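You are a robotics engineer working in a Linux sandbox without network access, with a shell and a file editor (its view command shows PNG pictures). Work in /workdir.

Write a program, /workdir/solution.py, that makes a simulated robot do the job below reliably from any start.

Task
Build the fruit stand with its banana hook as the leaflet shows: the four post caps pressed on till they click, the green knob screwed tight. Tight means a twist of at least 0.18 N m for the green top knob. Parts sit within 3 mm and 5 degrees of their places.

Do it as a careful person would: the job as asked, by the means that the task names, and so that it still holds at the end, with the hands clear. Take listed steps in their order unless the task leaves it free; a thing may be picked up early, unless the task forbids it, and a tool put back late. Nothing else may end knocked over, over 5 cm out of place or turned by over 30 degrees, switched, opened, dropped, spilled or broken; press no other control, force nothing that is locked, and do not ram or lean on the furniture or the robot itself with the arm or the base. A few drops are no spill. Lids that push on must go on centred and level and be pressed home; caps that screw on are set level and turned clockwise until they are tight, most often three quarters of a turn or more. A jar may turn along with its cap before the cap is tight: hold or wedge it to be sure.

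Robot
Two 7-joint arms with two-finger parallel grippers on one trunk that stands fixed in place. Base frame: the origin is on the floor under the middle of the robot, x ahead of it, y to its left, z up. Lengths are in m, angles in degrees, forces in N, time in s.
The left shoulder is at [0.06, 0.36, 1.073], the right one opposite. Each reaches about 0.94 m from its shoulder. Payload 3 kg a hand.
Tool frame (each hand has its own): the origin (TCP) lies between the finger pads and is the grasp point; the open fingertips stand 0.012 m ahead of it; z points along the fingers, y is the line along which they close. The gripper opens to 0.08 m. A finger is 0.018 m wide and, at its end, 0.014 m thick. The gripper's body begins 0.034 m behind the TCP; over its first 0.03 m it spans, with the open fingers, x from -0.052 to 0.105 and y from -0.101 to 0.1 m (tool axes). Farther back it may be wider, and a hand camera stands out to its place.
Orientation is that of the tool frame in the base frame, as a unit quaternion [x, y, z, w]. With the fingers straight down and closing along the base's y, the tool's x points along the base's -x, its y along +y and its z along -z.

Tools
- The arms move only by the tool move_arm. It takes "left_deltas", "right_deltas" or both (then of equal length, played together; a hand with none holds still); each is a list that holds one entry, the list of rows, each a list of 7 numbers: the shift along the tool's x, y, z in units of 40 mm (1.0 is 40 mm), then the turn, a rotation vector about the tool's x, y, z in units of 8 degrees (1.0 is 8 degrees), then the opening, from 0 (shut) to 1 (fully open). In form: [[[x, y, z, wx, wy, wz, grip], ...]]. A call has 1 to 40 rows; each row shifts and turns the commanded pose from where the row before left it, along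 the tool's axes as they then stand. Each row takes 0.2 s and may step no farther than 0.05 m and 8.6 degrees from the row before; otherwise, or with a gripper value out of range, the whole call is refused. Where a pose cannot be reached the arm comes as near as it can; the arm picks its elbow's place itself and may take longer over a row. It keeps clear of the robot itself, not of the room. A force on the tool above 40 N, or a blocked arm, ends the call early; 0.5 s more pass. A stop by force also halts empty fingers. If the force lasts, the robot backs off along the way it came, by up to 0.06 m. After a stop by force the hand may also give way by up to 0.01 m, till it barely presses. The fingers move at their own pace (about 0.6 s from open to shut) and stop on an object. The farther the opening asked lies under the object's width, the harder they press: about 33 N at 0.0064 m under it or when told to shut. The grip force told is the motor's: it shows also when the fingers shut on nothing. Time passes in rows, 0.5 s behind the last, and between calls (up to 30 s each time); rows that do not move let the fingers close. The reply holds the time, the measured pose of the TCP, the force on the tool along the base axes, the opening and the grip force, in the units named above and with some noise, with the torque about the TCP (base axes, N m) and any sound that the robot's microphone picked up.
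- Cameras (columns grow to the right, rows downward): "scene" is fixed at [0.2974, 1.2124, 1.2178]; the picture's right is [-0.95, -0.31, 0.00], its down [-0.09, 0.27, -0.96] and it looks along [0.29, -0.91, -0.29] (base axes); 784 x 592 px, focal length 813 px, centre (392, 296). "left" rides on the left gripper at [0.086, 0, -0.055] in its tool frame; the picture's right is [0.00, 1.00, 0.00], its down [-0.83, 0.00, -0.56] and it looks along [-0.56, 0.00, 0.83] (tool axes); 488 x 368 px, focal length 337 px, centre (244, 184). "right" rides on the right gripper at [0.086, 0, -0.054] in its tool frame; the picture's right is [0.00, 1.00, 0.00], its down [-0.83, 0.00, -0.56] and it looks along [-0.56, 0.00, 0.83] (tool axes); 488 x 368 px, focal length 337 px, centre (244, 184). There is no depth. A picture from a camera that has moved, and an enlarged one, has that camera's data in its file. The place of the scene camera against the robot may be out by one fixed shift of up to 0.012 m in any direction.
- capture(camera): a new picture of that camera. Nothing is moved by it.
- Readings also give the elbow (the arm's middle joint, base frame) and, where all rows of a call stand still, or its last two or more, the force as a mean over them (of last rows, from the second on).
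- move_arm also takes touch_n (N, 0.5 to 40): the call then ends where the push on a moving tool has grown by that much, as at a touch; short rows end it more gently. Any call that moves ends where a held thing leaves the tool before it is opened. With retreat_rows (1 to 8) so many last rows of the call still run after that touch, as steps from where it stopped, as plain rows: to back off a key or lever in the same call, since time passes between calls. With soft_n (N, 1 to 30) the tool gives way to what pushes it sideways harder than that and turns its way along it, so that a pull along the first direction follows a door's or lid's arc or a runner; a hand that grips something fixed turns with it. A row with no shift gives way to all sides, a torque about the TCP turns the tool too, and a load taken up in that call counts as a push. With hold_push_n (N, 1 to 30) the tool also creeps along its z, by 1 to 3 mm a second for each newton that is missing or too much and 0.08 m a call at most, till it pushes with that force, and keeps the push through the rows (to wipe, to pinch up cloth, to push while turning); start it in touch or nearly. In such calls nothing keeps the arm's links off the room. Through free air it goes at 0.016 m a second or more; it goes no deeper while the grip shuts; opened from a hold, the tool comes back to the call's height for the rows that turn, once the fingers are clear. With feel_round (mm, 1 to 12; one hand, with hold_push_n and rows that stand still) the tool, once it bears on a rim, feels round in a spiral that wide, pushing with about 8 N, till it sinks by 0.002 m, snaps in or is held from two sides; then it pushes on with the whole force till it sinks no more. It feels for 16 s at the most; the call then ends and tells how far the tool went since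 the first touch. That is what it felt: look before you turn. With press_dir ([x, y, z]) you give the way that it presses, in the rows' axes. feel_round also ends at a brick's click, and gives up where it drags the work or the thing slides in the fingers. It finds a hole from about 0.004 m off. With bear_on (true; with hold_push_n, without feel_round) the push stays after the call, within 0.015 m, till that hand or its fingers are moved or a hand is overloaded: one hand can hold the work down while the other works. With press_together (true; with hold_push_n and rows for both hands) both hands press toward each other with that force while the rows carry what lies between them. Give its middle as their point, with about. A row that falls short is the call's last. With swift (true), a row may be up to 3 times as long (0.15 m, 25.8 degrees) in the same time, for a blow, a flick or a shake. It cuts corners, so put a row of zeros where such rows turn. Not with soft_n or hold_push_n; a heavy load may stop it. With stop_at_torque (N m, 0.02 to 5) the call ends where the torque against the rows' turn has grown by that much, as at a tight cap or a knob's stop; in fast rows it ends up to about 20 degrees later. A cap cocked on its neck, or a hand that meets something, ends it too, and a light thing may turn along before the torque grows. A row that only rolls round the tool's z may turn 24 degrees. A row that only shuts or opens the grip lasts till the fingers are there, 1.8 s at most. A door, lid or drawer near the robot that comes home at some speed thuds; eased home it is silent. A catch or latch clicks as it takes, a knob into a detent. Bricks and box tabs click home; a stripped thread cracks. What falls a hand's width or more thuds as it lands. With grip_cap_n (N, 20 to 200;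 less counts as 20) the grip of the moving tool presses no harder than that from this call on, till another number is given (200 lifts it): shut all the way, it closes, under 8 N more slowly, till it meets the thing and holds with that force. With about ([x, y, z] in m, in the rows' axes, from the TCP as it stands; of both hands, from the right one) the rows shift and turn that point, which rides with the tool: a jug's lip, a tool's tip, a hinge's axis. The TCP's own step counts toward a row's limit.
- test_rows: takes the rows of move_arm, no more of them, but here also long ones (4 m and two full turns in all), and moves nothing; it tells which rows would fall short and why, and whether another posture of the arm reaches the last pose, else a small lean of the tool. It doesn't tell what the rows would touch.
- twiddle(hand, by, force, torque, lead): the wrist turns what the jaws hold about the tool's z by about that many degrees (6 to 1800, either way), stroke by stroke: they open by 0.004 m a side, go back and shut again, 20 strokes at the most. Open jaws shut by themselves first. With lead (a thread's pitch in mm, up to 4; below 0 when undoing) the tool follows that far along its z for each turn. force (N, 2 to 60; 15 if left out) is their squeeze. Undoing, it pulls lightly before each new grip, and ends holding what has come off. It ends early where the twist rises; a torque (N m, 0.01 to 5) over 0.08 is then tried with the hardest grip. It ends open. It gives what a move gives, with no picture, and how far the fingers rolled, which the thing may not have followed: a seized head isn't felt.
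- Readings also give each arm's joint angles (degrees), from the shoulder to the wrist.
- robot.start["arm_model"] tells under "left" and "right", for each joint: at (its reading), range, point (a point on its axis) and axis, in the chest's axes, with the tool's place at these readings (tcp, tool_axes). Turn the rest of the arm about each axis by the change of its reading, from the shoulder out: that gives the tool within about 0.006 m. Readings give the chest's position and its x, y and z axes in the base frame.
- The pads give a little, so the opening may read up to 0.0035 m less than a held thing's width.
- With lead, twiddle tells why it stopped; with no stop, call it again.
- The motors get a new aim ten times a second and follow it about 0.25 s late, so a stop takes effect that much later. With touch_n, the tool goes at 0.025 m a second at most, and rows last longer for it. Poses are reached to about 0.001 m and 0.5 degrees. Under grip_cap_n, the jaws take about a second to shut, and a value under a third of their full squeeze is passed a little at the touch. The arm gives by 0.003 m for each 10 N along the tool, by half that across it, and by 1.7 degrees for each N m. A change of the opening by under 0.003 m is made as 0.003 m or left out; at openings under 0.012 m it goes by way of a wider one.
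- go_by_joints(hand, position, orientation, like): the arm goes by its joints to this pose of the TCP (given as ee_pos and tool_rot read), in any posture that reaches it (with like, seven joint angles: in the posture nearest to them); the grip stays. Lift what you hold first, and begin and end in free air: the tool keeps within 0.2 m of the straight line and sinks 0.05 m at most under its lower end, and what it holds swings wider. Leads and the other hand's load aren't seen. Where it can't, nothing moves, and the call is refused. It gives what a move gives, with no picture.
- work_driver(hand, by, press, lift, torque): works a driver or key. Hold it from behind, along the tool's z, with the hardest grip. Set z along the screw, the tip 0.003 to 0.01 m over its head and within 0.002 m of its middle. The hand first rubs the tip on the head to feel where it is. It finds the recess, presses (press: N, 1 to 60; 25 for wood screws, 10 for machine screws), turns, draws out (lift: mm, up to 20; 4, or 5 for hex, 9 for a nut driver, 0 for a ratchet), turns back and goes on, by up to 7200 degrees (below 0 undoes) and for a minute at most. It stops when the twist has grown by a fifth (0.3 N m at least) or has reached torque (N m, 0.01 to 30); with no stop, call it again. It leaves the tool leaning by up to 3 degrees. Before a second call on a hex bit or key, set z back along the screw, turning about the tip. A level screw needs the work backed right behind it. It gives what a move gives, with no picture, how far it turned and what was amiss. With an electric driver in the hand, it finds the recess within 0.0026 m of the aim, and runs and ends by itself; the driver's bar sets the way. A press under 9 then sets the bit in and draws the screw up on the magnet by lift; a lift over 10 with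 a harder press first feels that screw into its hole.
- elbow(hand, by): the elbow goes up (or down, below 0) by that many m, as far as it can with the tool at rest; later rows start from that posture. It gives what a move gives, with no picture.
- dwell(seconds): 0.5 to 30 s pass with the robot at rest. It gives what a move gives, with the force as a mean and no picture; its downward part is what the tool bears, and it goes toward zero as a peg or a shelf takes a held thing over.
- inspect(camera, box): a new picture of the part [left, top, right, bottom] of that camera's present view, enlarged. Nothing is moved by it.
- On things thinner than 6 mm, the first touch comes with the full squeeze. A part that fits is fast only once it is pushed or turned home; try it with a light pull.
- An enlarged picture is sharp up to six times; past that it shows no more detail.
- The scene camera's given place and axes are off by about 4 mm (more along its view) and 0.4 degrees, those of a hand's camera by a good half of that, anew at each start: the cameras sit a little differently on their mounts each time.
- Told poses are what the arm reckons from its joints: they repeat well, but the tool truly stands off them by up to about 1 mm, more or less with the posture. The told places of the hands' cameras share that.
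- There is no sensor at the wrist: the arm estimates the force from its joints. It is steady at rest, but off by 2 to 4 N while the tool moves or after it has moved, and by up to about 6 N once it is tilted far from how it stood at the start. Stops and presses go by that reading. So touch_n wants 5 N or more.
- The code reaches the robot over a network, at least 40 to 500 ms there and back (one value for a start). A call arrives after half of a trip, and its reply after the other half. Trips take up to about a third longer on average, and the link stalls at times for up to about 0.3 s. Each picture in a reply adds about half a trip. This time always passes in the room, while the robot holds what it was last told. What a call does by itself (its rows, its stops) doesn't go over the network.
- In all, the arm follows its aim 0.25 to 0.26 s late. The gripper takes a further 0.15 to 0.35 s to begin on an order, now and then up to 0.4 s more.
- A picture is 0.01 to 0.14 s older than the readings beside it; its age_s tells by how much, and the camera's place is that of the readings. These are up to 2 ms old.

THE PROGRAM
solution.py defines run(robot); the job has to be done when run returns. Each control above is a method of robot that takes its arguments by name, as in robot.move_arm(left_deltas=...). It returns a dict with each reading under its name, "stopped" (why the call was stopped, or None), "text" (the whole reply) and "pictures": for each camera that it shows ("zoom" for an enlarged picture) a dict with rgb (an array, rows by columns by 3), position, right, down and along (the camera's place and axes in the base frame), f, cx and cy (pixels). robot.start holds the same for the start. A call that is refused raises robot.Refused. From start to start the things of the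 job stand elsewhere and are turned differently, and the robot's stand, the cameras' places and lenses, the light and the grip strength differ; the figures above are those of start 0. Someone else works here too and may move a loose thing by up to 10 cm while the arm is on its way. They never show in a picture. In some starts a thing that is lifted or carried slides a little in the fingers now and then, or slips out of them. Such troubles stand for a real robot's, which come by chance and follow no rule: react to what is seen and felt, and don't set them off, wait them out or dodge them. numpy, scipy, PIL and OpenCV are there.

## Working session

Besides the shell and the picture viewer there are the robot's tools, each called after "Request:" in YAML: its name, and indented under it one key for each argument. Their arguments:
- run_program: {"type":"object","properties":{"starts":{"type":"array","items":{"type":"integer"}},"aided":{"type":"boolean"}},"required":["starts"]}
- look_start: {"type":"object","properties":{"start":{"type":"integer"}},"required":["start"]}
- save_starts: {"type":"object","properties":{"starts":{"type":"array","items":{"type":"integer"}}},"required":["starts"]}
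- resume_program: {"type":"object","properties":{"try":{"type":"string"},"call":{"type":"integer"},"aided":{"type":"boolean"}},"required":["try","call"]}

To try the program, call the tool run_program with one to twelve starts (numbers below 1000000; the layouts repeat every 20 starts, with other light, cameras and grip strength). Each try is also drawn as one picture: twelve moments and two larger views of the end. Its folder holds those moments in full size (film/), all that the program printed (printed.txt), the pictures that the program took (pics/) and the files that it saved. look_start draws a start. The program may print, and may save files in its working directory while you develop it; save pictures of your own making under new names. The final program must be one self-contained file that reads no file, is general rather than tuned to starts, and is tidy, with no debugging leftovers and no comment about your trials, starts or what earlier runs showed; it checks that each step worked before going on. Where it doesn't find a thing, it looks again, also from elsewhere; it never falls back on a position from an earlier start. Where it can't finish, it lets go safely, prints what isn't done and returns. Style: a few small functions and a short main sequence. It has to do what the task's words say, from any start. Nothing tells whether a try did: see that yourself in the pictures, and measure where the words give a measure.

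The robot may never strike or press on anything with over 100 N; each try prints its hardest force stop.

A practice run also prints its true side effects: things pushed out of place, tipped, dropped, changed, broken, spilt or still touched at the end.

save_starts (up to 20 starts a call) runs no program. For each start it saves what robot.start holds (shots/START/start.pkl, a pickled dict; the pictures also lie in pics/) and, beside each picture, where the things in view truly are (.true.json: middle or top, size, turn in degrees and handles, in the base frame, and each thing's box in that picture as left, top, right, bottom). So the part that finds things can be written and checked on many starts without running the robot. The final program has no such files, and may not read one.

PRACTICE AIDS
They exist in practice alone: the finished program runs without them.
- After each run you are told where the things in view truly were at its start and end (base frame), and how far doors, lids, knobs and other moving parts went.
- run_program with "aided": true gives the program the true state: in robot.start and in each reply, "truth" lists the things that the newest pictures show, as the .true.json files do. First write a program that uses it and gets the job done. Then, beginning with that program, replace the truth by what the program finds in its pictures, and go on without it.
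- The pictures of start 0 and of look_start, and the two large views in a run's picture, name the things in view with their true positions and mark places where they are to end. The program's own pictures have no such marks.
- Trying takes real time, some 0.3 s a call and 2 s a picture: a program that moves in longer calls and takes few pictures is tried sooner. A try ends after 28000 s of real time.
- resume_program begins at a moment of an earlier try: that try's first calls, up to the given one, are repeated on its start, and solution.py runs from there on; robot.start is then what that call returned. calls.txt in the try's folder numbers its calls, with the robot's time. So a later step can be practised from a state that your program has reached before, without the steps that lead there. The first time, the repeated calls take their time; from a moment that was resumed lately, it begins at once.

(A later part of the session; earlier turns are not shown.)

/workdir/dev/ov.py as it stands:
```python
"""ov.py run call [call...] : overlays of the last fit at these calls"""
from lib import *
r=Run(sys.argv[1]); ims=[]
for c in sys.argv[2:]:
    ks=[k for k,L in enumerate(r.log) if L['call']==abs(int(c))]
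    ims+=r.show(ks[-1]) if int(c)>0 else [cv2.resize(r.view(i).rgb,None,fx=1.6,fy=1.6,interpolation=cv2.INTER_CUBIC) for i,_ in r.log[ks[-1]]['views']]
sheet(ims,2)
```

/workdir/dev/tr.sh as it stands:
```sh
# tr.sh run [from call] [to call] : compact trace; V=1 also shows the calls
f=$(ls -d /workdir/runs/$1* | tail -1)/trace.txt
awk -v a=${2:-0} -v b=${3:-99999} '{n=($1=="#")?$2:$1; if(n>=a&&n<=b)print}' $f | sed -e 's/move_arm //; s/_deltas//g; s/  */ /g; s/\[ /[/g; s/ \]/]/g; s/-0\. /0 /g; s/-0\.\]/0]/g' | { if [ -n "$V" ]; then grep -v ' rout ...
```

Request:
run_program:
  starts: [103,104,105,106,107,108,109,110]

```text
start 103: the program ran to its end; ended at 1203 s after 639 calls; force stops 0; side effects: none; picture: runs/018_start103/film.png
truly, at the start (base frame, m): bamboo base with posts middle [0.75, 0.01, 0.788], turned -93.0 degrees; long dark board middle [0.867, 0.325, 0.765], turned -90.0 degrees; floor slat middle [0.713, 0.325, 0.755], turned -90.0 degrees; long dark board middle [0.829, 0.325, 0.765], turned -90.0 degrees; floor slat middle [0.669, 0.325, 0.755], turned -90.0 degrees; long dark board middle [0.791, 0.325, 0.765], turned -90.0 degrees; floor slat middle [0.625, 0.325, 0.755], turned -90.0 degrees; long dark board middle [0.753, 0.325, 0.765], turned -90.0 degrees; floor slat middle [0.581, 0.325, 0.755], turned -90.0 degrees; end board with hand slot middle [0.865, -0.235, 0.782], turned -90.0 degrees; notched bearer middle [0.705, -0.165, 0.758], turned -90.0 degrees; end board with hand slot middle [0.825, -0.235, 0.782], turned -90.0 degrees; notched bearer middle [0.705, -0.21, 0.758], turned -90.0 degrees; mast middle [0.845, -0.385, 0.873], turned -90.0 degrees; banana hook arm middle [0.703, -0.265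, 0.76], turned -90.0 degrees; green top knob middle [0.615, -0.365, 0.761], turned -90.0 degrees
truly, at the end (base frame, m): bamboo base with posts middle [0.749, 0.01, 0.788], turned -93.0 degrees; long dark board middle [0.867, 0.325, 0.765], turned -90.0 degrees; floor slat middle [0.672, 0.014, 0.775], turned -94.0 degrees; long dark board middle [0.829, 0.325, 0.765], turned -90.0 degrees; floor slat middle [0.708, 0.012, 0.775], turned -93.0 degrees; long dark board middle [0.642, 0.016, 0.777], turned -93.0 degrees; floor slat middle [0.745, 0.009, 0.775], turned -93.0 degrees; long dark board middle [0.812, 0.007, 0.777], turned -93.0 degrees; floor slat middle [0.781, 0.008, 0.775], turned -93.0 degrees; end board with hand slot middle [0.721, -0.1, 0.794], turned 177.0 degrees; notched bearer middle [0.723, -0.049, 0.764], turned -94.0 degrees; end board with hand slot middle [0.734, 0.123, 0.794], turned 177.0 degrees; notched bearer middle [0.73, 0.071, 0.764], turned -93.0 degrees; mast middle [0.849, 0.004, 0.886], turned -3.0 degrees; banana hook arm middle [0.784, 0.009, 0.99], turned -94.0 degrees; green top knob middle [0.845, 0.005, 1.014], turned 177.0 degrees
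the right arm stopped on its way: stopped in row 16 (right hand): the arm was blocked (for: trying again
SKIPPED long board the right arm stopped on its way: stopped in row 4 (right hand): the arm was blocked (forearm on something outside); the commanded pose is now the measured one
the right arm stopped on its way: stopped in row 5 (right hand): the arm was blocked (fore: trying again
SKIPPED long board the right arm stopped on its way: stopped in row 2 (right hand): the arm was blocked (forearm on something outside); the commanded pose is now the measured one
the right arm stopped on its way: stopped in row 6 (right hand): the arm was blocked (fore: trying again
the cap is not where it was: trying again

start 104: the program ran to its end; ended at 1122 s after 655 calls; force stops 1, the hardest at 40 N; side effects: none; picture: runs/018_start104/film.png
truly, at the start (base frame, m): bamboo base with posts middle [0.716, 0.017, 0.788], turned -90.0 degrees; long dark board middle [0.865, 0.313, 0.765], turned -89.0 degrees; floor slat middle [0.711, 0.31, 0.755], turned -89.0 degrees; long dark board middle [0.827, 0.312, 0.765], turned -89.0 degrees; floor slat middle [0.667, 0.31, 0.755], turned -89.0 degrees; long dark board middle [0.789, 0.312, 0.765], turned -89.0 degrees; floor slat middle [0.623, 0.309, 0.755], turned -89.0 degrees; long dark board middle [0.751, 0.311, 0.765], turned -89.0 degrees; floor slat middle [0.579, 0.308, 0.755], turned -89.0 degrees; end board with hand slot middle [0.864, -0.235, 0.782], turned -86.0 degrees; notched bearer middle [0.7, -0.176, 0.758], turned -86.0 degrees; end board with hand slot middle [0.824, -0.238, 0.782], turned -86.0 degrees; notched bearer middle [0.703, -0.221, 0.758], turned -86.0 degrees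; mast middle [0.854, -0.386, 0.873], turned -86.0 degrees; banana hook arm middle [0.704, -0.276, 0.76], turned -86.0 degrees; green top knob middle [0.623, -0.382, 0.761], turned -86.0 degrees
truly, at the end (base frame, m): bamboo base with posts middle [0.715, 0.015, 0.788], turned -90.0 degrees; long dark board middle [0.607, 0.014, 0.811], turned -90.0 degrees; floor slat middle [0.638, 0.014, 0.775], turned -90.0 degrees; long dark board middle [0.777, 0.014, 0.811], turned -90.0 degrees; floor slat middle [0.674, 0.015, 0.775], turned -90.0 degrees; long dark board middle [0.608, 0.014, 0.777], turned -90.0 degrees; floor slat middle [0.709, 0.014, 0.775], turned -90.0 degrees; long dark board middle [0.777, 0.014, 0.777], turned -90.0 degrees; floor slat middle [0.745, 0.014, 0.775], turned -90.0 degrees; end board with hand slot middle [0.692, -0.097, 0.794], turned -180.0 degrees; notched bearer middle [0.692, -0.045, 0.764], turned -90.0 degrees; end board with hand slot middle [0.692, 0.127, 0.794], turned 180.0 degrees; notched bearer middle [0.692, 0.075, 0.764], turned -90.0 degrees; mast middle [0.815, 0.015, 0.886], turned 0.0 degrees; banana hook arm middle [0.75, 0.016, 0.99], turned -91.0 degrees; green top knob middle [0.811, 0.015, 1.014], turned -175.0 degrees
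the cap is not in the right hand: trying again

start 105: the program ran to its end; ended at 1098 s after 593 calls; force stops 0; side effects: pressed on wally+ with the arm or base; picture: runs/018_start105/film.png
truly, at the start (base frame, m): bamboo base with posts middle [0.745, 0.034, 0.788], turned -90.0 degrees; long dark board middle [0.867, 0.325, 0.765], turned -90.0 degrees; floor slat middle [0.713, 0.325, 0.755], turned -90.0 degrees; long dark board middle [0.829, 0.325, 0.765], turned -90.0 degrees; floor slat middle [0.669, 0.325, 0.755], turned -90.0 degrees; long dark board middle [0.791, 0.325, 0.765], turned -90.0 degrees; floor slat middle [0.625, 0.325, 0.755], turned -90.0 degrees; long dark board middle [0.753, 0.325, 0.765], turned -90.0 degrees; floor slat middle [0.581, 0.325, 0.755], turned -90.0 degrees; end board with hand slot middle [0.861, -0.231, 0.782], turned -89.0 degrees; notched bearer middle [0.699, -0.164, 0.758], turned -89.0 degrees; end board with hand slot middle [0.821, -0.231, 0.782], turned -89.0 degrees; notched bearer middle [0.7, -0.209, 0.758], turned -89.0 degrees; mast middle [0.844, -0.381, 0.873], turned -89.0 degrees; banana hook arm middle [0.699, -0.264, 0.76], turned -89.0 degrees; green top knob middle [0.613, -0.366, 0.761], turned -89.0 degrees
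truly, at the end (base frame, m): bamboo base with posts middle [0.744, 0.034, 0.788], turned -89.0 degrees; long dark board middle [0.867, 0.325, 0.765], turned -90.0 degrees; floor slat middle [0.667, 0.032, 0.775], turned -90.0 degrees; long dark board middle [0.829, 0.325, 0.765], turned -90.0 degrees; floor slat middle [0.704, 0.033, 0.775], turned -90.0 degrees; long dark board middle [0.636, 0.033, 0.777], turned -90.0 degrees; floor slat middle [0.74, 0.034, 0.775], turned -90.0 degrees; long dark board middle [0.806, 0.035, 0.777], turned -89.0 degrees; floor slat middle [0.776, 0.034, 0.775], turned -90.0 degrees; end board with hand slot middle [0.723, -0.078, 0.794], turned -179.0 degrees; notched bearer middle [0.722, -0.026, 0.764], turned -89.0 degrees; end board with hand slot middle [0.721, 0.146, 0.794], turned -180.0 degrees; notched bearer middle [0.721, 0.094, 0.764], turned -90.0 degrees; mast middle [0.844, 0.035, 0.886], turned 1.0 degrees; banana hook arm middle [0.779, 0.035, 0.99], turned -90.0 degrees; green top knob middle [0.84, 0.035, 1.014], turned -175.0 degrees
the right arm stopped on its way: stopped in row 20 (right hand): the arm was blocked (for: trying again
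SKIPPED long board the right arm stopped on its way: stopped in row 4 (right hand): the arm was blocked (forearm on something outside); the commanded pose is now the measured one
the right arm stopped on its way: stopped in row 5 (right hand): the arm was blocked; the : trying again
SKIPPED long board the right arm stopped on its way: stopped in row 2 (right hand): the arm was blocked (forearm on something outside); the commanded pose is now the measured one
the right arm stopped on its way: stopped in row 6 (right hand): the arm was blocked (fore: trying again

start 106: the program ran to its end; ended at 547 s after 330 calls; force stops 0; side effects: fc end1 is still touched; picture: runs/018_start106/film.png
truly, at the start (base frame, m): bamboo base with posts middle [0.723, 0.008, 0.788], turned -91.0 degrees; long dark board middle [0.864, 0.315, 0.765], turned -88.0 degrees; floor slat middle [0.711, 0.31, 0.755], turned -88.0 degrees; long dark board middle [0.826, 0.313, 0.765], turned -88.0 degrees; floor slat middle [0.667, 0.309, 0.755], turned -88.0 degrees; long dark board middle [0.788, 0.312, 0.765], turned -88.0 degrees; floor slat middle [0.623, 0.308, 0.755], turned -88.0 degrees; long dark board middle [0.75, 0.311, 0.765], turned -88.0 degrees; floor slat middle [0.579, 0.307, 0.755], turned -88.0 degrees; end board with hand slot middle [0.877, -0.238, 0.782], turned -87.0 degrees; notched bearer middle [0.714, -0.176, 0.758], turned -87.0 degrees; end board with hand slot middle [0.837, -0.24, 0.782], turned -87.0 degrees; notched bearer middle [0.716, -0.221, 0.758], turned -87.0 degrees; mast middle [0.865, -0.388, 0.873], turned -87.0 degrees; banana hook arm middle [0.717, -0.276, 0.76], turned -87.0 degrees; green top knob middle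 [0.634, -0.38, 0.761], turned -87.0 degrees
truly, at the end (base frame, m): bamboo base with posts middle [0.644, 0.001, 0.788], turned -90.0 degrees; long dark board middle [0.864, 0.315, 0.765], turned -88.0 degrees; floor slat middle [0.567, -0.001, 0.775], turned -91.0 degrees; long dark board middle [0.826, 0.313, 0.765], turned -88.0 degrees; floor slat middle [0.604, 0.0, 0.775], turned -90.0 degrees; long dark board middle [0.788, 0.312, 0.765], turned -88.0 degrees; floor slat middle [0.642, 0.018, 0.778], turned -87.0 degrees; long dark board middle [0.751, 0.312, 0.765], turned -88.0 degrees; floor slat middle [0.676, 0.0, 0.775], turned -90.0 degrees; end board with hand slot middle [0.877, -0.238, 0.782], turned -87.0 degrees; notched bearer middle [0.621, -0.06, 0.764], turned -90.0 degrees; end board with hand slot middle [0.622, 0.112, 0.87], turned -180.0 degrees; notched bearer middle [0.622, 0.06, 0.764], turned -90.0 degrees; mast middle [0.865, -0.388, 0.873], turned -87.0 degrees; banana hook arm middle [0.717, -0.276, 0.76], turned -87.0 degrees; green top knob middle [0.634, -0.38, 0.761], turned -87.0 degrees
the end board does not go in: trying again
the end board does not go in: trying again
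FAILED the end board does not go in

start 107: the program ran to its end; ended at 887 s after 508 calls; force stops 0; side effects: fc side2 is still touched; picture: runs/018_start107/film.png
truly, at the start (base frame, m): bamboo base with posts middle [0.735, 0.02, 0.788], turned -90.0 degrees; long dark board middle [0.867, 0.309, 0.765], turned -92.0 degrees; floor slat middle [0.713, 0.315, 0.755], turned -92.0 degrees; long dark board middle [0.829, 0.311, 0.765], turned -92.0 degrees; floor slat middle [0.669, 0.317, 0.755], turned -92.0 degrees; long dark board middle [0.791, 0.312, 0.765], turned -92.0 degrees; floor slat middle [0.625, 0.319, 0.755], turned -92.0 degrees; long dark board middle [0.753, 0.314, 0.765], turned -92.0 degrees; floor slat middle [0.581, 0.321, 0.755], turned -92.0 degrees; end board with hand slot middle [0.86, -0.231, 0.782], turned -91.0 degrees; notched bearer middle [0.701, -0.16, 0.758], turned -91.0 degrees; end board with hand slot middle [0.82, -0.231, 0.782], turned -91.0 degrees; notched bearer middle [0.7, -0.205, 0.758], turned -91.0 degrees; mast middle [0.838, -0.381, 0.873], turned -91.0 degrees; banana hook arm middle [0.698, -0.26, 0.76], turned -91.0 degrees; green top knob middle [0.609, -0.358, 0.761], turned -91.0 degrees
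truly, at the end (base frame, m): bamboo base with posts middle [0.643, 0.001, 0.789], turned -89.0 degrees; long dark board middle [0.867, 0.309, 0.765], turned -92.0 degrees; floor slat middle [0.566, -0.001, 0.775], turned -90.0 degrees; long dark board middle [0.829, 0.311, 0.765], turned -92.0 degrees; floor slat middle [0.602, -0.001, 0.775], turned -90.0 degrees; long dark board middle [0.533, -0.011, 0.862], turned -90.0 degrees; floor slat middle [0.638, 0.001, 0.775], turned -90.0 degrees; long dark board middle [0.705, 0.002, 0.777], turned -89.0 degrees; floor slat middle [0.674, 0.001, 0.775], turned -90.0 degrees; end board with hand slot middle [0.621, -0.111, 0.794], turned -179.0 degrees; notched bearer middle [0.62, -0.059, 0.765], turned -90.0 degrees; end board with hand slot middle [0.62, 0.113, 0.793], turned -179.0 degrees; notched bearer middle [0.62, 0.061, 0.764], turned -90.0 degrees; mast middle [0.838, -0.381, 0.873], turned -91.0 degrees; banana hook arm middle [0.698, -0.26, 0.76], turned -91.0 degrees; dark post cap middle [0.686, -0.329, 0.758], turned -91.0 degrees
the fingers met something over the slat: trying again
the long board does not go in: trying again
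the long board does not go in: trying again
the long board does not go in: trying again
FAILED the long board does not go in

start 108: the program ran to its end; ended at 921 s after 514 calls; force stops 0; side effects: none; picture: runs/018_start108/film.png
truly, at the start (base frame, m): bamboo base with posts middle [0.749, 0.034, 0.788], turned -90.0 degrees; long dark board middle [0.867, 0.325, 0.765], turned -90.0 degrees; floor slat middle [0.713, 0.325, 0.755], turned -90.0 degrees; long dark board middle [0.829, 0.325, 0.765], turned -90.0 degrees; floor slat middle [0.669, 0.325, 0.755], turned -90.0 degrees; long dark board middle [0.791, 0.325, 0.765], turned -90.0 degrees; floor slat middle [0.625, 0.325, 0.755], turned -90.0 degrees; long dark board middle [0.753, 0.325, 0.765], turned -90.0 degrees; floor slat middle [0.581, 0.325, 0.755], turned -90.0 degrees; end board with hand slot middle [0.87, -0.233, 0.782], turned -92.0 degrees; notched bearer middle [0.712, -0.158, 0.758], turned -92.0 degrees; end board with hand slot middle [0.83, -0.232, 0.782], turned -92.0 degrees; notched bearer middle [0.711, -0.203, 0.758], turned -92.0 degrees; mast middle [0.845, -0.382, 0.873], turned -92.0 degrees; banana hook arm middle [0.707, -0.258, 0.76], turned -92.0 degrees; green top knob middle [0.616, -0.355, 0.761], turned -92.0 degrees
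truly, at the end (base frame, m): bamboo base with posts middle [0.748, 0.035, 0.788], turned -90.0 degrees; long dark board middle [0.867, 0.325, 0.765], turned -90.0 degrees; floor slat middle [0.671, 0.035, 0.775], turned -91.0 degrees; long dark board middle [0.829, 0.325, 0.765], turned -90.0 degrees; floor slat middle [0.708, 0.034, 0.775], turned -90.0 degrees; long dark board middle [0.791, 0.325, 0.765], turned -90.0 degrees; floor slat middle [0.743, 0.034, 0.775], turned -90.0 degrees; long dark board middle [0.753, 0.325, 0.765], turned -90.0 degrees; floor slat middle [0.779, 0.035, 0.775], turned -91.0 degrees; end board with hand slot middle [0.725, -0.077, 0.794], turned 180.0 degrees; notched bearer middle [0.724, -0.025, 0.764], turned -90.0 degrees; end board with hand slot middle [0.726, 0.146, 0.794], turned 180.0 degrees; notched bearer middle [0.725, 0.095, 0.764], turned -91.0 degrees; mast middle [0.848, 0.035, 0.886], turned 0.0 degrees; banana hook arm middle [0.783, 0.036, 0.99], turned -91.0 degrees; green top knob middle [0.844, 0.035, 1.014], turned 177.0 degrees
the right arm stopped on its way: stopped in row 16 (right hand): the arm was blocked (for: trying again
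SKIPPED long board the right arm stopped on its way: stopped in row 4 (right hand): the arm was blocked (forearm on something outside); the commanded pose is now the measured one
the right arm stopped on its way: stopped in row 4 (right hand): the arm was blocked (fore: trying again
SKIPPED long board the right arm stopped on its way: stopped in row 3 (right hand): the arm was blocked (forearm on something outside); the commanded pose is now the measured one
the right arm stopped on its way: stopped in row 4 (right hand): the arm was blocked (fore: trying again
SKIPPED long board the right arm stopped on its way: stopped in row 4 (right hand): the arm was blocked (forearm on something outside); the commanded pose is now the measured one
the right arm stopped on its way: stopped in row 4 (right hand): the arm was blocked (fore: trying again
SKIPPED long board the right arm stopped on its way: stopped in row 3 (right hand): the arm was blocked; the commanded pose is now the measured one

start 109: the program ran to its end; ended at 957 s after 556 calls; force stops 0; side effects: none; picture: runs/018_start109/film.png
truly, at the start (base frame, m): bamboo base with posts middle [0.787, 0.013, 0.788], turned -89.0 degrees; long dark board middle [0.867, 0.325, 0.765], turned -90.0 degrees; floor slat middle [0.713, 0.325, 0.755], turned -90.0 degrees; long dark board middle [0.829, 0.325, 0.765], turned -90.0 degrees; floor slat middle [0.669, 0.325, 0.755], turned -90.0 degrees; long dark board middle [0.791, 0.325, 0.765], turned -90.0 degrees; floor slat middle [0.625, 0.325, 0.755], turned -90.0 degrees; long dark board middle [0.753, 0.325, 0.765], turned -90.0 degrees; floor slat middle [0.581, 0.325, 0.755], turned -90.0 degrees; end board with hand slot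 middle [0.865, -0.235, 0.782], turned -90.0 degrees; notched bearer middle [0.705, -0.165, 0.758], turned -90.0 degrees; end board with hand slot middle [0.825, -0.235, 0.782], turned -90.0 degrees; notched bearer middle [0.705, -0.21, 0.758], turned -90.0 degrees; mast middle [0.845, -0.385, 0.873], turned -90.0 degrees; banana hook arm middle [0.703, -0.265, 0.76], turned -90.0 degrees; green top knob middle [0.615, -0.365, 0.761], turned -90.0 degrees
truly, at the end (base frame, m): bamboo base with posts middle [0.785, 0.012, 0.788], turned -90.0 degrees; long dark board middle [0.867, 0.325, 0.765], turned -90.0 degrees; floor slat middle [0.708, 0.01, 0.775], turned -90.0 degrees; long dark board middle [0.829, 0.325, 0.765], turned -90.0 degrees; floor slat middle [0.744, 0.012, 0.775], turned -90.0 degrees; long dark board middle [0.791, 0.325, 0.765], turned -90.0 degrees; floor slat middle [0.78, 0.011, 0.775], turned -90.0 degrees; long dark board middle [0.677, 0.011, 0.777], turned -90.0 degrees; floor slat middle [0.816, 0.012, 0.775], turned -90.0 degrees; end board with hand slot middle [0.763, -0.1, 0.794], turned -180.0 degrees; notched bearer middle [0.762, -0.048, 0.764], turned -90.0 degrees; end board with hand slot middle [0.763, 0.124, 0.794], turned 180.0 degrees; notched bearer middle [0.762, 0.072, 0.764], turned -90.0 degrees; mast middle [0.885, 0.012, 0.886], turned 0.0 degrees; banana hook arm middle [0.82, 0.013, 0.99], turned -91.0 degrees; green top knob middle [0.881, 0.012, 1.014], turned -178.0 degrees
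the right arm stopped on its way: stopped in row 16 (right hand): the arm was blocked (for: trying again
SKIPPED long board the right arm stopped on its way: stopped in row 4 (right hand): the arm was blocked (forearm on something outside); the commanded pose is now the measured one
the right arm stopped on its way: stopped in row 4 (right hand): the arm was blocked (fore: trying again
SKIPPED long board the right arm stopped on its way: stopped in row 3 (right hand): the arm was blocked (forearm on something outside); the commanded pose is now the measured one
the right arm stopped on its way: stopped in row 3 (right hand): the arm was blocked; the : trying again
SKIPPED long board the right arm stopped on its way: stopped in row 3 (right hand): the arm was blocked (forearm on something outside); the commanded pose is now the measured one
the right arm stopped on its way: stopped in row 5 (right hand): the arm was blocked (fore: trying again

start 110: the program ran to its end; ended at 1173 s after 558 calls; force stops 0; side effects: none; picture: runs/018_start110/film.png
truly, at the start (base frame, m): bamboo base with posts middle [0.76, 0.023, 0.788], turned -88.0 degrees; long dark board middle [0.867, 0.325, 0.765], turned -90.0 degrees; floor slat middle [0.713, 0.325, 0.755], turned -90.0 degrees; long dark board middle [0.829, 0.325, 0.765], turned -90.0 degrees; floor slat middle [0.669, 0.325, 0.755], turned -90.0 degrees; long dark board middle [0.791, 0.325, 0.765], turned -90.0 degrees; floor slat middle [0.625, 0.325, 0.755], turned -90.0 degrees; long dark board middle [0.753, 0.325, 0.765], turned -90.0 degrees; floor slat middle [0.581, 0.325, 0.755], turned -90.0 degrees; end board with hand slot middle [0.859, -0.227, 0.782], turned -89.0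 degrees; notched bearer middle [0.698, -0.159, 0.758], turned -89.0 degrees; end board with hand slot middle [0.819, -0.227, 0.782], turned -89.0 degrees; notched bearer middle [0.699, -0.204, 0.758], turned -89.0 degrees; mast middle [0.841, -0.377, 0.873], turned -89.0 degrees; banana hook arm middle [0.697, -0.259, 0.76], turned -89.0 degrees; green top knob middle [0.61, -0.36, 0.761], turned -89.0 degrees
truly, at the end (base frame, m): bamboo base with posts middle [0.759, 0.024, 0.788], turned -87.0 degrees; long dark board middle [0.867, 0.325, 0.765], turned -90.0 degrees; floor slat middle [0.682, 0.019, 0.775], turned -88.0 degrees; long dark board middle [0.829, 0.325, 0.765], turned -90.0 degrees; floor slat middle [0.718, 0.021, 0.775], turned -88.0 degrees; long dark board middle [0.791, 0.325, 0.765], turned -90.0 degrees; floor slat middle [0.755, 0.023, 0.775], turned -88.0 degrees; long dark board middle [0.651, 0.019, 0.777], turned -87.0 degrees; floor slat middle [0.791, 0.025, 0.775], turned -88.0 degrees; end board with hand slot middle [0.742, -0.089, 0.794], turned -178.0 degrees; notched bearer middle [0.739, -0.037, 0.764], turned -88.0 degrees; end board with hand slot middle [0.731, 0.135, 0.794], turned -178.0 degrees; notched bearer middle [0.734, 0.083, 0.764], turned -88.0 degrees; mast middle [0.858, 0.028, 0.886], turned -87.0 degrees; banana hook arm middle [0.794, 0.026, 0.99], turned -88.0 degrees; green top knob middle [0.855, 0.028, 1.014], turned -170.0 degrees
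the right arm stopped on its way: stopped in row 16 (right hand): the arm was blocked (for: trying again
SKIPPED long board the right arm stopped on its way: stopped in row 4 (right hand): the arm was blocked; the commanded pose is now the measured one
the right arm stopped on its way: stopped in row 4 (right hand): the arm was blocked (fore: trying again
SKIPPED long board the right arm stopped on its way: stopped in row 3 (right hand): the arm was blocked (forearm on something outside); the commanded pose is now the measured one
the right arm stopped on its way: stopped in row 4 (right hand): the arm was blocked (fore: trying again
SKIPPED long board the right arm stopped on its way: stopped in row 3 (right hand): the arm was blocked; the commanded pose is now the measured one
the right arm stopped on its way: stopped in row 6 (right hand): the arm was blocked (fore: trying again
```

```bash
cd /workdir; for s in 103 105 108 109 110; do echo == $s; grep -E 'blocked' runs/018_start$s/trace.txt | grep -v '^#' | sed -e 's/move_arm //; s/_deltas//g' | cut -c1-150 | head -4; done; V=1 W=150 sh dev/tr.sh 018_start108 282 304 | grep -v lag; cat runs/018_start108/calls.txt | sed -n 290,296p | cut -c1-250
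```

```text
== 103
282 right {'right': 16} [0.5233, -0.2965, 1.0816] F [0.8, -1.1, -1.3] w 0.0795 stopped in row 16 (right hand): the arm was blocked (forearm on somethi
283 right {'right': 4} [0.5176, -0.3, 1.0857] F [0.0, -0.2, -0.6] w 0.0795 stopped in row 4 (right hand): the arm was blocked (forearm on something ou
285 right {'right': 3} [0.5168, -0.2983, 1.1016] F [-0.1, -1.0, -0.6] w 0.0795 stopped in row 3 (right hand): the arm was blocked; the commanded pose 
286 right {'right': 5} [0.5009, -0.2982, 1.1005] F [0.5, -1.8, -1.1] w 0.0795 stopped in row 5 (right hand): the arm was blocked (forearm on something
== 105
282 right {'right': 20} [0.5176, -0.2983, 1.0862] F [-0.4, 0.5, -1.7] w 0.0798 stopped in row 20 (right hand): the arm was blocked (forearm on somethi
283 right {'right': 4} [0.5158, -0.2978, 1.0863] F [1.0, 1.8, -1.2] w 0.0798 stopped in row 4 (right hand): the arm was blocked (forearm on something 
286 right {'right': 6} [0.502, -0.2976, 1.1309] F [-2.5, 1.1, 0.7] w 0.0798 stopped in row 5 (right hand): the arm was blocked; the commanded pose is 
287 right {'right': 2} [0.5019, -0.3044, 1.1299] F [-2.9, -0.4, -1.1] w 0.0798 stopped in row 2 (right hand): the arm was blocked (forearm on somethin
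== 108
292 right {'right': 16} [0.5307, -0.2767, 1.0846] F [-0.2, 0.3, -1.4] w 0.0801 stopped in row 16 (right hand): the arm was blocked (forearm on somethi
293 right {'right': 6} [0.5289, -0.277, 1.0879] F [-0.5, 1.0, 0.8] w 0.0801 stopped in row 4 (right hand): the arm was blocked (forearm on something o
296 right {'right': 8} [0.5252, -0.2783, 1.1372] F [2.8, 0.5, -2.1] w 0.0801 stopped in row 4 (right hand): the arm was blocked (forearm on something 
297 right {'right': 4} [0.5238, -0.2799, 1.136] F [0.4, -0.2, -1.4] w 0.0801 stopped in row 3 (right hand): the arm was blocked (forearm on something 
== 109
282 right {'right': 16} [0.5258, -0.287, 1.0834] F [-0.4, -0.1, -1.4] w 0.0794 stopped in row 16 (right hand): the arm was blocked (forearm on somethi
283 right {'right': 5} [0.5239, -0.2869, 1.0857] F [-1.3, -0.1, 0.0] w 0.0794 stopped in row 4 (right hand): the arm was blocked (forearm on something
286 right {'right': 7} [0.5185, -0.2889, 1.1358] F [-1.3, 0.0, -1.1] w 0.0794 stopped in row 4 (right hand): the arm was blocked (forearm on something
287 right {'right': 3} [0.5135, -0.2954, 1.135] F [-1.1, -0.6, -1.5] w 0.0794 stopped in row 3 (right hand): the arm was blocked (forearm on something
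== 110
282 right {'right': 16} [0.5304, -0.2851, 1.0847] F [1.6, 0.6, 0.8] w 0.08 stopped in row 16 (right hand): the arm was blocked (forearm on something o
283 right {'right': 5} [0.5293, -0.285, 1.0889] F [0.6, 0.2, 0.3] w 0.08 stopped in row 4 (right hand): the arm was blocked; the commanded pose is now
286 right {'right': 7} [0.5237, -0.2865, 1.1386] F [0.8, -0.9, -0.5] w 0.08 stopped in row 4 (right hand): the arm was blocked (forearm on something o
287 right {'right': 4} [0.5217, -0.2876, 1.1363] F [1.0, -0.6, 0.8] w 0.08 stopped in row 3 (right hand): the arm was blocked (forearm on something ou
# 282 in_hand 14 [-2.94 -0.04 0.08] [0.04 0.01 -0.21] 0.61 0.71
# 282 measure end board part [-0.28 -0.05 -0.18] [0. 0.03 0.03] base [0.05 0.15 0.] [-0.06] share 0.51 0.94 cam [0.54 -0.03 -0.04]
# 282 lined [0.19 -0.11 71.91] [0.19 -0.05 0.14] aim 0.38
283 right {'right': 7, 'touch_n': 10} [0.6223, -0.1129, 0.8815] F [-0.1, 0.7, -0.7] w 0.0075 
# 285 in_hand 14 [-2.67 0. 0.18] [0.03 -0.04 -0.21] 0.62 0.62
# 285 measure end board part [-0.12 -0.03 -0.23] [0. 0. -0.06] base [0.11 0.21 0.] [-0.08] share 0.52 0.92 cam [0.35 -0.01 0.34]
# 285 entered end board (np.float64(0.5210892061493935), np.float64(1.3033609954655958)) None
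286 right {'right': 17, 'touch_n': 10} [0.6229, -0.113, 0.8196] F [1.9, 1.2, 0.1] w 0.0075 
# 286 set_in end board above -0.13 None
287 right {'right': 1} [0.6228, -0.1127, 0.8187] F [0.3, 0.4, -0.3] w 0.0205 
288 right {'right': 6} [0.622, -0.1126, 0.8534] F [0.1, 1.2, -3.7] w 0.0205 
289 right {'right': 3} [0.6218, -0.1125, 0.9139] F [1.2, 0.6, -1.3] w 0.0801 
# 291 measure end board part [0.55 0.53 -0.06] [0. -0.04 -0.18] base [0.84 -0.01 0] [-0.14] share 0.97 0.94 cam [-0.11 0.12 -0.44]
# 291 placed end board [0.24 0.39 -0.19] [0.19 0.14 0.11]
# 291 === STEP 12 long board wall 313
# 291 plan long board left [754.31 325.25 746.93] hold [-37. 0. 30.] [0. 0 180.] cant [0. 0. 0.] heads -90.0 -90.0 cost 27.6
292 right {'right': 16} [0.5307, -0.2767, 1.0846] F [-0.2, 0.3, -1.4] w 0.0801 stopped in row 16 (right hand): the arm was blocked (forearm on somethi
# 292 SETBACK the right arm stopped on its way: stopped in row 16 (right hand): the arm was blocked (forearm on something outside); the commanded pose
293 right {'right': 6} [0.5289, -0.277, 1.0879] F [-0.5, 1.0, 0.8] w 0.0801 stopped in row 4 (right hand): the arm was blocked (forearm on something o
# 293 SKIPPED the right arm stopped on its way: stopped in row 4 (right hand): the arm was blocked (forearm on something outside); the commanded pose 
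294 left {'left': 3} [0.488, 0.3063, 1.146] F [-0.2, 0.5, -1.5] w 0.0801 hardest press of base, trunk or arm so far: 46 N stops so far: 2
295 right {'right': 3} [0.5285, -0.2772, 1.1377] F [-0.3, 0.2, -2.0] w 0.0801 hardest press of base, trunk or arm so far: 46 N stops so far: 2
# 295 === STEP 13 long board wall 317
# 295 plan long board left [754.31 325.25 746.93] hold [0. 0. 35.] [0. 0 180.] cant [0. 0. 0.] heads -90.0 -90.0 cost 28.3
296 right {'right': 8} [0.5252, -0.2783, 1.1372] F [2.8, 0.5, -2.1] w 0.0801 stopped in row 4 (right hand): the arm was blocked (forearm on something 
# 296 SETBACK the right arm stopped on its way: stopped in row 4 (right hand): the arm was blocked (forearm on something outside); the commanded pose 
297 right {'right': 4} [0.5238, -0.2799, 1.136] F [0.4, -0.2, -1.4] w 0.0801 stopped in row 3 (right hand): the arm was blocked (forearm on something 
# 297 SKIPPED the right arm stopped on its way: stopped in row 3 (right hand): the arm was blocked (forearm on something outside); the commanded pose 
298 left {'left': 3} [0.4879, 0.3062, 1.1957] F [1.1, 0.2, -0.9] w 0.0801 hardest press of base, trunk or arm so far: 46 N stops so far: 4
299 right {'right': 3} [0.5233, -0.2799, 1.1861] F [-0.7, 0.5, -2.6] w 0.0801 hardest press of base, trunk or arm so far: 46 N stops so far: 4
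# 299 === STEP 14 long board wall 320
# 299 plan long board left [754.31 325.25 746.93] hold [0. 0. 30.] [0. 0 180.] cant [0. 0. 0.] heads -90.0 -90.0 cost 11.9
300 right {'right': 4} [0.5193, -0.2889, 1.1831] F [-0.9, -1.1, -0.7] w 0.0801 stopped in row 4 (right hand): the arm was blocked (forearm on somethin
# 300 SETBACK the right arm stopped on its way: stopped in row 4 (right hand): the arm was blocked (forearm on something outside); the commanded pose 
301 right {'right': 4} [0.5135, -0.2961, 1.1822] F [0.3, 1.2, -0.4] w 0.0801 stopped in row 4 (right hand): the arm was blocked (forearm on something 
# 301 SKIPPED the right arm stopped on its way: stopped in row 4 (right hand): the arm was blocked (forearm on something outside); the commanded pose 
302 left {'left': 3} [0.4878, 0.3061, 1.2455] F [1.2, 0.5, -1.8] w 0.0801 the right forearm leant on something, up to 10 N hardest press of base, trun
303 right {'right': 3} [0.513, -0.2967, 1.232] F [0.0, -1.1, -1.5] w 0.0801 the right forearm leant on something, up to 14 N hardest press of base, tr
# 303 === STEP 15 long board wall 324
# 303 plan long board left [754.31 325.25 746.93] hold [0. 0. 30.] [0. 0 180.] cant [0. 0. 0.] heads -90.0 -90.0 cost 11.9
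304 right {'right': 6} [0.5088, -0.2976, 1.2314] F [0.7, 1.3, -1.3] w 0.0801 stopped in row 4 (right hand): the arm was blocked (forearm on something 
# 304 SETBACK the right arm stopped on its way: stopped in row 4 (right hand): the arm was blocked (forearm on something outside); the commanded pose 
290 412.7 s capture
291 412.9 s inspect
292 417.4 s move_arm
293 419.5 s move_arm
294 420.7 s move_arm
295 421.9 s move_arm
296 423.8 s move_arm
```

View /workdir/runs/018_start108/film.png

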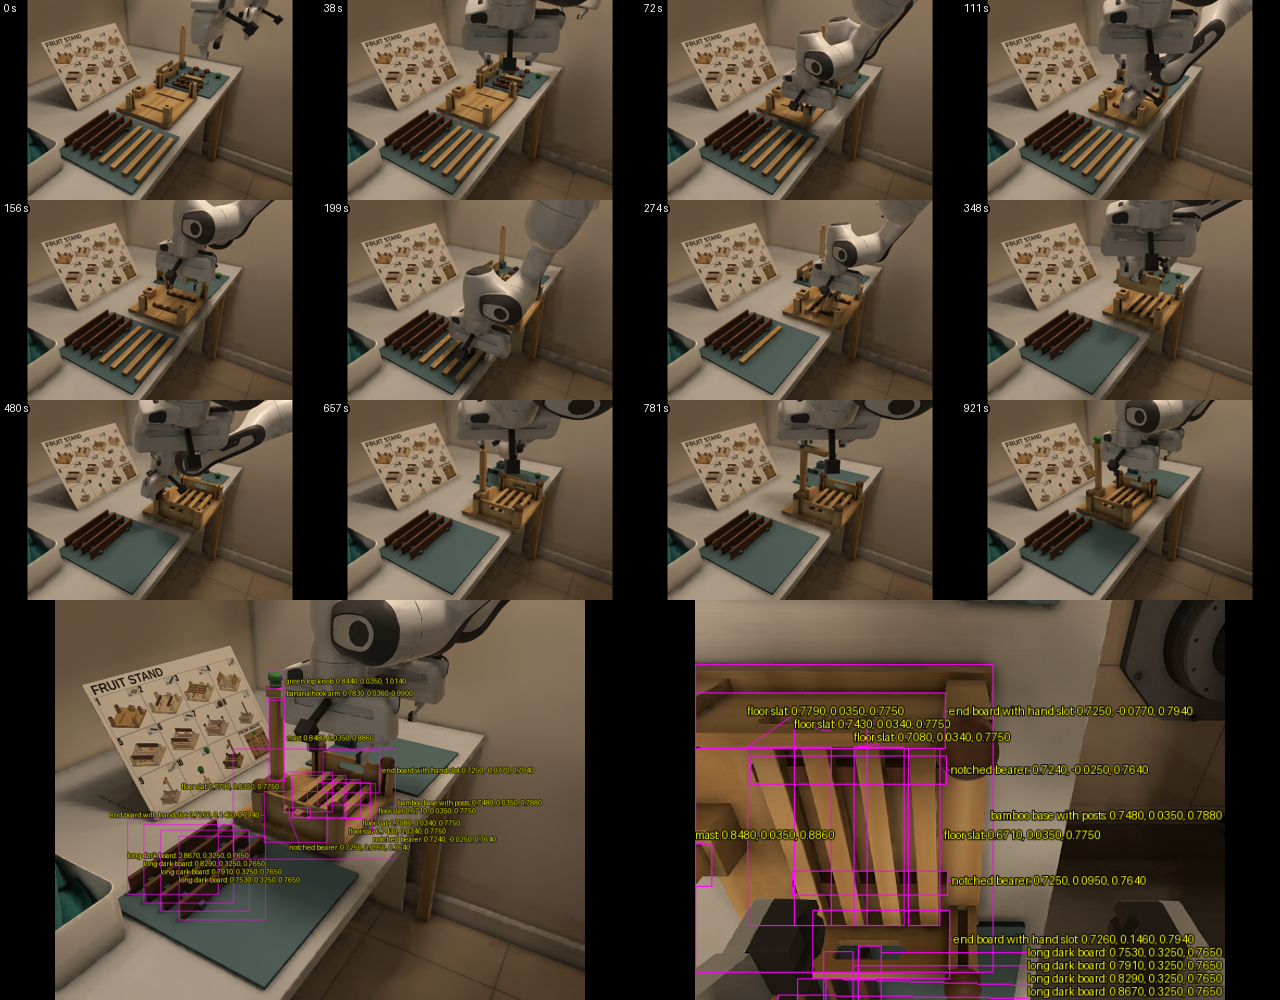

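```bash
cd /workdir; echo 106; W=150 sh dev/tr.sh 018_start106 | grep -v -E 'look_over' | awk '$2>165 && $2<275' | sed -e 's/np.float64//g; s/\(\.[0-9][0-9]\)[0-9]*/\1/g' | grep -E 'STEP|placed|entered|set_in|in_hand|SETB'; echo 107;  W=170 sh dev/tr.sh 018_start107 | sed -e 's/np.float64//g; s/\(\.[0-9][0-9]\)[0-9]*/\1/g' | grep -E 'SETB|STEP 1[234]'; echo 104; grep -E 'SETB|stopped in' runs/018_start104/trace.txt | grep -v 'changed by as much' | cut -c1-250
```

```text
106
# 170 placed slat [1.19 0 0.85] [0.01 -1.05 0.13]
# 170 === STEP 8 slat wall 203
# 185 in_hand 14 [2.52 0.01 -0.11] [0. -0.95 0.07] 0.9 0.9
# 188 in_hand 14 [2.08 0.05 -0.47] [0 -0.77 -0.06] 0.81 0.81
# 191 in_hand 14 [1.9 0.08 -0.94] [0 -0.82 -0.08] 0.8 0.8
# 191 entered slat ((0.91), (0.92)) None
# 192 set_in slat above -0.52 None
# 197 placed slat [-0.55 -0.49 0.2] [-0.08 -0.17 -0.03]
# 197 === STEP 9 slat wall 230
# 215 in_hand 14 [1.31 0.19 0.07] [0 -1.05 -0.03] 0.86 1.0
# 218 in_hand 14 [0.18 0.11 0.38] [0 -0.7 0] 0.79 0.79
# 221 in_hand 14 [-0.34 0.13 0.63] [0 -0.41 -0.05] 0.89 0.89
# 221 entered slat ((0.89), (0.09)) None
# 222 set_in slat above -0.63 None
# 227 placed slat [-1.18 0.01 0.27] [0.17 -0.18 -0.45]
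# 227 === STEP 10 end board wall 260
# 242 in_hand 14 [-0.52 0.04 1.02] [-0.01 0.37 -0.06] 0.72 0.8
# 248 in_hand 14 [-0.85 0.12 0.07] [0. -0.77 -0.05] 0.61 0.83
# 248 entered end board ((0.95), (6.90)) stopped in row 7 (right hand): the force on the tool changed 
# 252 in_hand 14 [-1.21 0.04 -0.02] [0. 0.38 -0.04] 0.83 0.83
# 255 in_hand 14 [-1.03 0.03 -0.47] [-0.01 0.09 -0.03] 0.77 0.77
# 255 entered end board ((1.61), (0.40)) None
# 256 set_in end board above 15.62 stopped in row 15 (right hand): the force on the tool changed by as much as was asked; the commanded pose now lies 
# 263 in_hand 14 [-1.45 0.08 0.34] [0 0.25 -0.01] 0.77 0.93
# 263 entered end board ((1.39), (0.51)) None
# 264 set_in end board above 15.47 stopped in row 16 (right hand): the force on the tool changed by as much as was asked; the commanded pose now lies 
# 265 SETBACK the end board does not go in
# 269 in_hand 14 [-1.13 0.03 -0.41] [0.01 0.06 -0.13] 0.84 0.91
# 272 in_hand 14 [-1.6 0.09 -0.39] [0. 0.13 -0.07] 0.84 0.85
107
# 152 SETBACK the fingers met something over the slat
# 315 === STEP 12 long board wall 413
# 351 SETBACK the long board does not go in
# 384 === STEP 13 long board wall 521
# 443 SETBACK the long board does not go in
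# 471 SETBACK the long board does not go in
# 508 SETBACK the long board does not go in
104
454 move_arm right {'right_deltas': 1} [0.7682, -0.4055, 0.761] F [-0.7, -1.1, -1.1] w 0.0422 stopped in row 1 (right hand): the force on the tool passed its limit at 40 N (the readings are from after the stop); the commanded pose is now the measured
# 454 SETBACK the cap is not in the right hand
```

```bash
cd /workdir; cat > dev/t.sh <<'E'
W=${W:-170} sh /workdir/dev/tr.sh "$@" | sed -e 's/np.float64//g; s/\(\.[0-9][0-9]\)[0-9]*/\1/g; s/stopped in row.*as was.*/TOUCH/' | grep -v -E '^[0-9]+ .*TOUCH'
E
sh dev/t.sh 018_start106 143 171; echo; sh dev/t.sh 018_start107 141 152;  sh dev/t.sh 018_start107 315 352; cd dev; python3 ov.py 018_start106 161 170
```

```text
# 143 measure slat part [-0.63 0.01 -0.07] [0 0.08 -0.13] base [0.31 -0.16 0] [-0.04] share 0.73 0.92 cam [0.58 0.09 -0.32]
# 143 placed slat [-1.03 0.16 0.15] [-0.08 -0.21 -0.04]
# 143 === STEP 7 slat wall 175
# 143 plan slat left [622.29 308.23 747.85] hold [0. 0. 14.5] [0. 0 180.] cant [0. 0. 0.] heads -88.0 -90.0 cost 22.1
# 148 look_over slat [-0.63 0.11 0] [0. 0 0.08] 0.97
# 150 look_over slat [0 -0.19 0.] [0 0 -0.04] 0.97
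# 158 in_hand 14 [-8.7 -0.12 -1.78] [0.01 -0.77 0.08] 0.61 0.68
# 158 measure slat part [-10.3 -0.01 -0.73] [0.01 -0.45 0.1] base [-0.17 0.2 0] [-0.02] share 0.69 0.86 cam [0.47 -0.05 -0.27]
# 161 in_hand 14 [0.77 0.03 -0.6] [0. -0.15 -0.08] 0.51 0.52
# 161 measure slat part [-0.71 -0.01 0.32] [0. 0.06 -0.05] base [-0.08 -0.13 0] [-0.01] share 0.42 0.83 cam [0.53 0.03 -0.19]
# 161 lined [-0.3 -0.04 12.06] [-0.07 0.02 0.11] aim 0.52
# 164 in_hand 14 [1.81 0.12 -1.06] [0 -0.2 -0.08] 0.61 0.61
# 164 measure slat part [0.13 -0.01 0.26] [0 0.08 -0.04] base [0.3 0. 0] [-0.03] share 0.51 0.8 cam [0.49 0.1 -0.23]
# 164 entered slat ((0.94), (1.22)) None
# 165 set_in slat above 0.4 None
# 170 measure slat part [0.43 -0.76 0.45] [0 -1.08 -0.2] base [1.25 -0.52 0.] [-0.29] share 0.3 0.77 cam [0.19 -0.52 0.55]
# 170 placed slat [1.19 0 0.85] [0.01 -1.05 0.13]
# 170 === STEP 8 slat wall 203
# 170 plan slat left [666.3 309.62 747.73] hold [0. 0. 14.5] [0. 0 180.] cant [0. 0. 0.] heads -88.0 -90.0 cost 22.6

# 143 measure slat part [-0.53 -0.01 -0.07] [0 -0.01 -0.16] base [0.11 -0.09 0.] [-0.11] share 0.86 0.93 cam [0.17 0.12 0.68]
# 143 placed slat [-0.61 0.09 0.11] [0.09 -0.21 -0.27]
# 143 === STEP 7 slat wall 204
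# 143 plan slat left [624.6 318.46 748.46] hold [0. 0. 14.5] [0. 0 180.] cant [0. 0. 0.] heads -92.0 -90.0 cost 22.2
# 148 look_over slat [-0.45 -0.45 0.] [0 0 0.04] 0.97
# 150 look_over slat [0 0.26 0] [0. 0 0.34] 0.46
# 152 SETBACK the fingers met something over the slat
# 315 measure end board part [0.26 0.01 0.04] [0 -0.06 0.14] base [0.15 -0.03 0.] [0.01] share 0.71 0.96 cam [0.34 -0.08 0.93]
# 315 placed end board [-0.3 0.29 -0.19] [0.27 0.03 0.15]
# 315 === STEP 12 long board wall 413
# 315 plan long board left [753.48 313.9 747.96] hold [-37. 0. 30.] [0. 0 180.] cant [0. 0. 0.] heads -92.0 -90.0 cost 26.5
# 320 look_over long board [0.33 0.54 0.] [0 0 0.01] 0.96
# 322 look_over long board [0.09 -0.2 0.] [0 0 -0.04] 0.96
# 330 in_hand 14 [2.07 -0.1 -0.94] [0 -0.48 0.03] 0.76 0.87
# 330 measure long board part [-0.54 -0.02 2.6] [0 -0.45 0.04] base [0.88 1.55 0] [0.03] share 0.71 0.76 cam [0.42 -0.4 -0.82]
# 333 in_hand 14 [2.33 0.19 -3.87] [0 0.09 -0.04] 0.67 0.67
# 333 measure long board part [0.15 0.03 -0.8] [0. 0.11 -0.01] base [0.08 0.21 0] [-0.25] share 0.67 0.54 cam [0.29 0.06 -0.9]
# 333 lined [-0.13 0.49 72.21] [-0.17 -0.33 0.19] aim 0.69
# 336 in_hand 14 [2.23 0.27 -2.35] [0 -1.23 0.04] 0.62 0.69
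# 336 measure long board part [0.46 0.04 0.46] [0. -1.17 0.1] base [-0.17 -0.01 0] [0] share 0.65 0.55 cam [0.26 0.05 -0.45]
# 336 entered long board ((2.04), (3.01)) None
# 340 in_hand 14 [2.79 0.13 -3.05] [0 -0.15 0.01] 0.72 0.72
# 340 measure long board part [0.21 -0.01 0.15] [0 -0.08 -0.02] base [0.28 -0.06 0] [0] share 0.72 0.44 cam [0.42 -0.01 -0.74]
# 340 lined [0.29 0.29 72.83] [-0.25 0.12 -0.04] aim 0.43
# 343 in_hand 14 [3.11 0.01 -0.47] [-0.01 -3.1 -0.09] 0.69 0.69
# 343 measure long board part [0.79 -0.04 2.21] [-0.01 -2.87 -0.14] base [-0.55 0 0] [0.01] share 0.69 0.57 cam [0.37 -0.01 -0.61]
# 343 entered long board ((1.36), (8.14)) None
# 347 in_hand 14 [2.62 0.08 -2.85] [0 -0.15 -0.02] 0.67 0.67
# 347 measure long board part [0.1 0.03 0.06] [0. -0.12 0.01] base [0.32 -0.1 0] [-0.05] share 0.67 0.47 cam [0.5 -0.01 -0.97]
# 347 lined [0.22 0.25 72.84] [-0.09 -0.28 0.35] aim 0.61
# 350 in_hand 14 [3.85 0.04 -0.73] [0 -3.04 -0.02] 0.76 0.78
# 350 measure long board part [1.37 -0.02 2.] [-0.01 -2.8 -0.07] base [-0.03 0.28 0] [0.03] share 0.78 0.48 cam [0.23 0.04 -0.61]
# 350 entered long board ((2.02), (8.07)) None
# 351 SETBACK the long board does not go in
```

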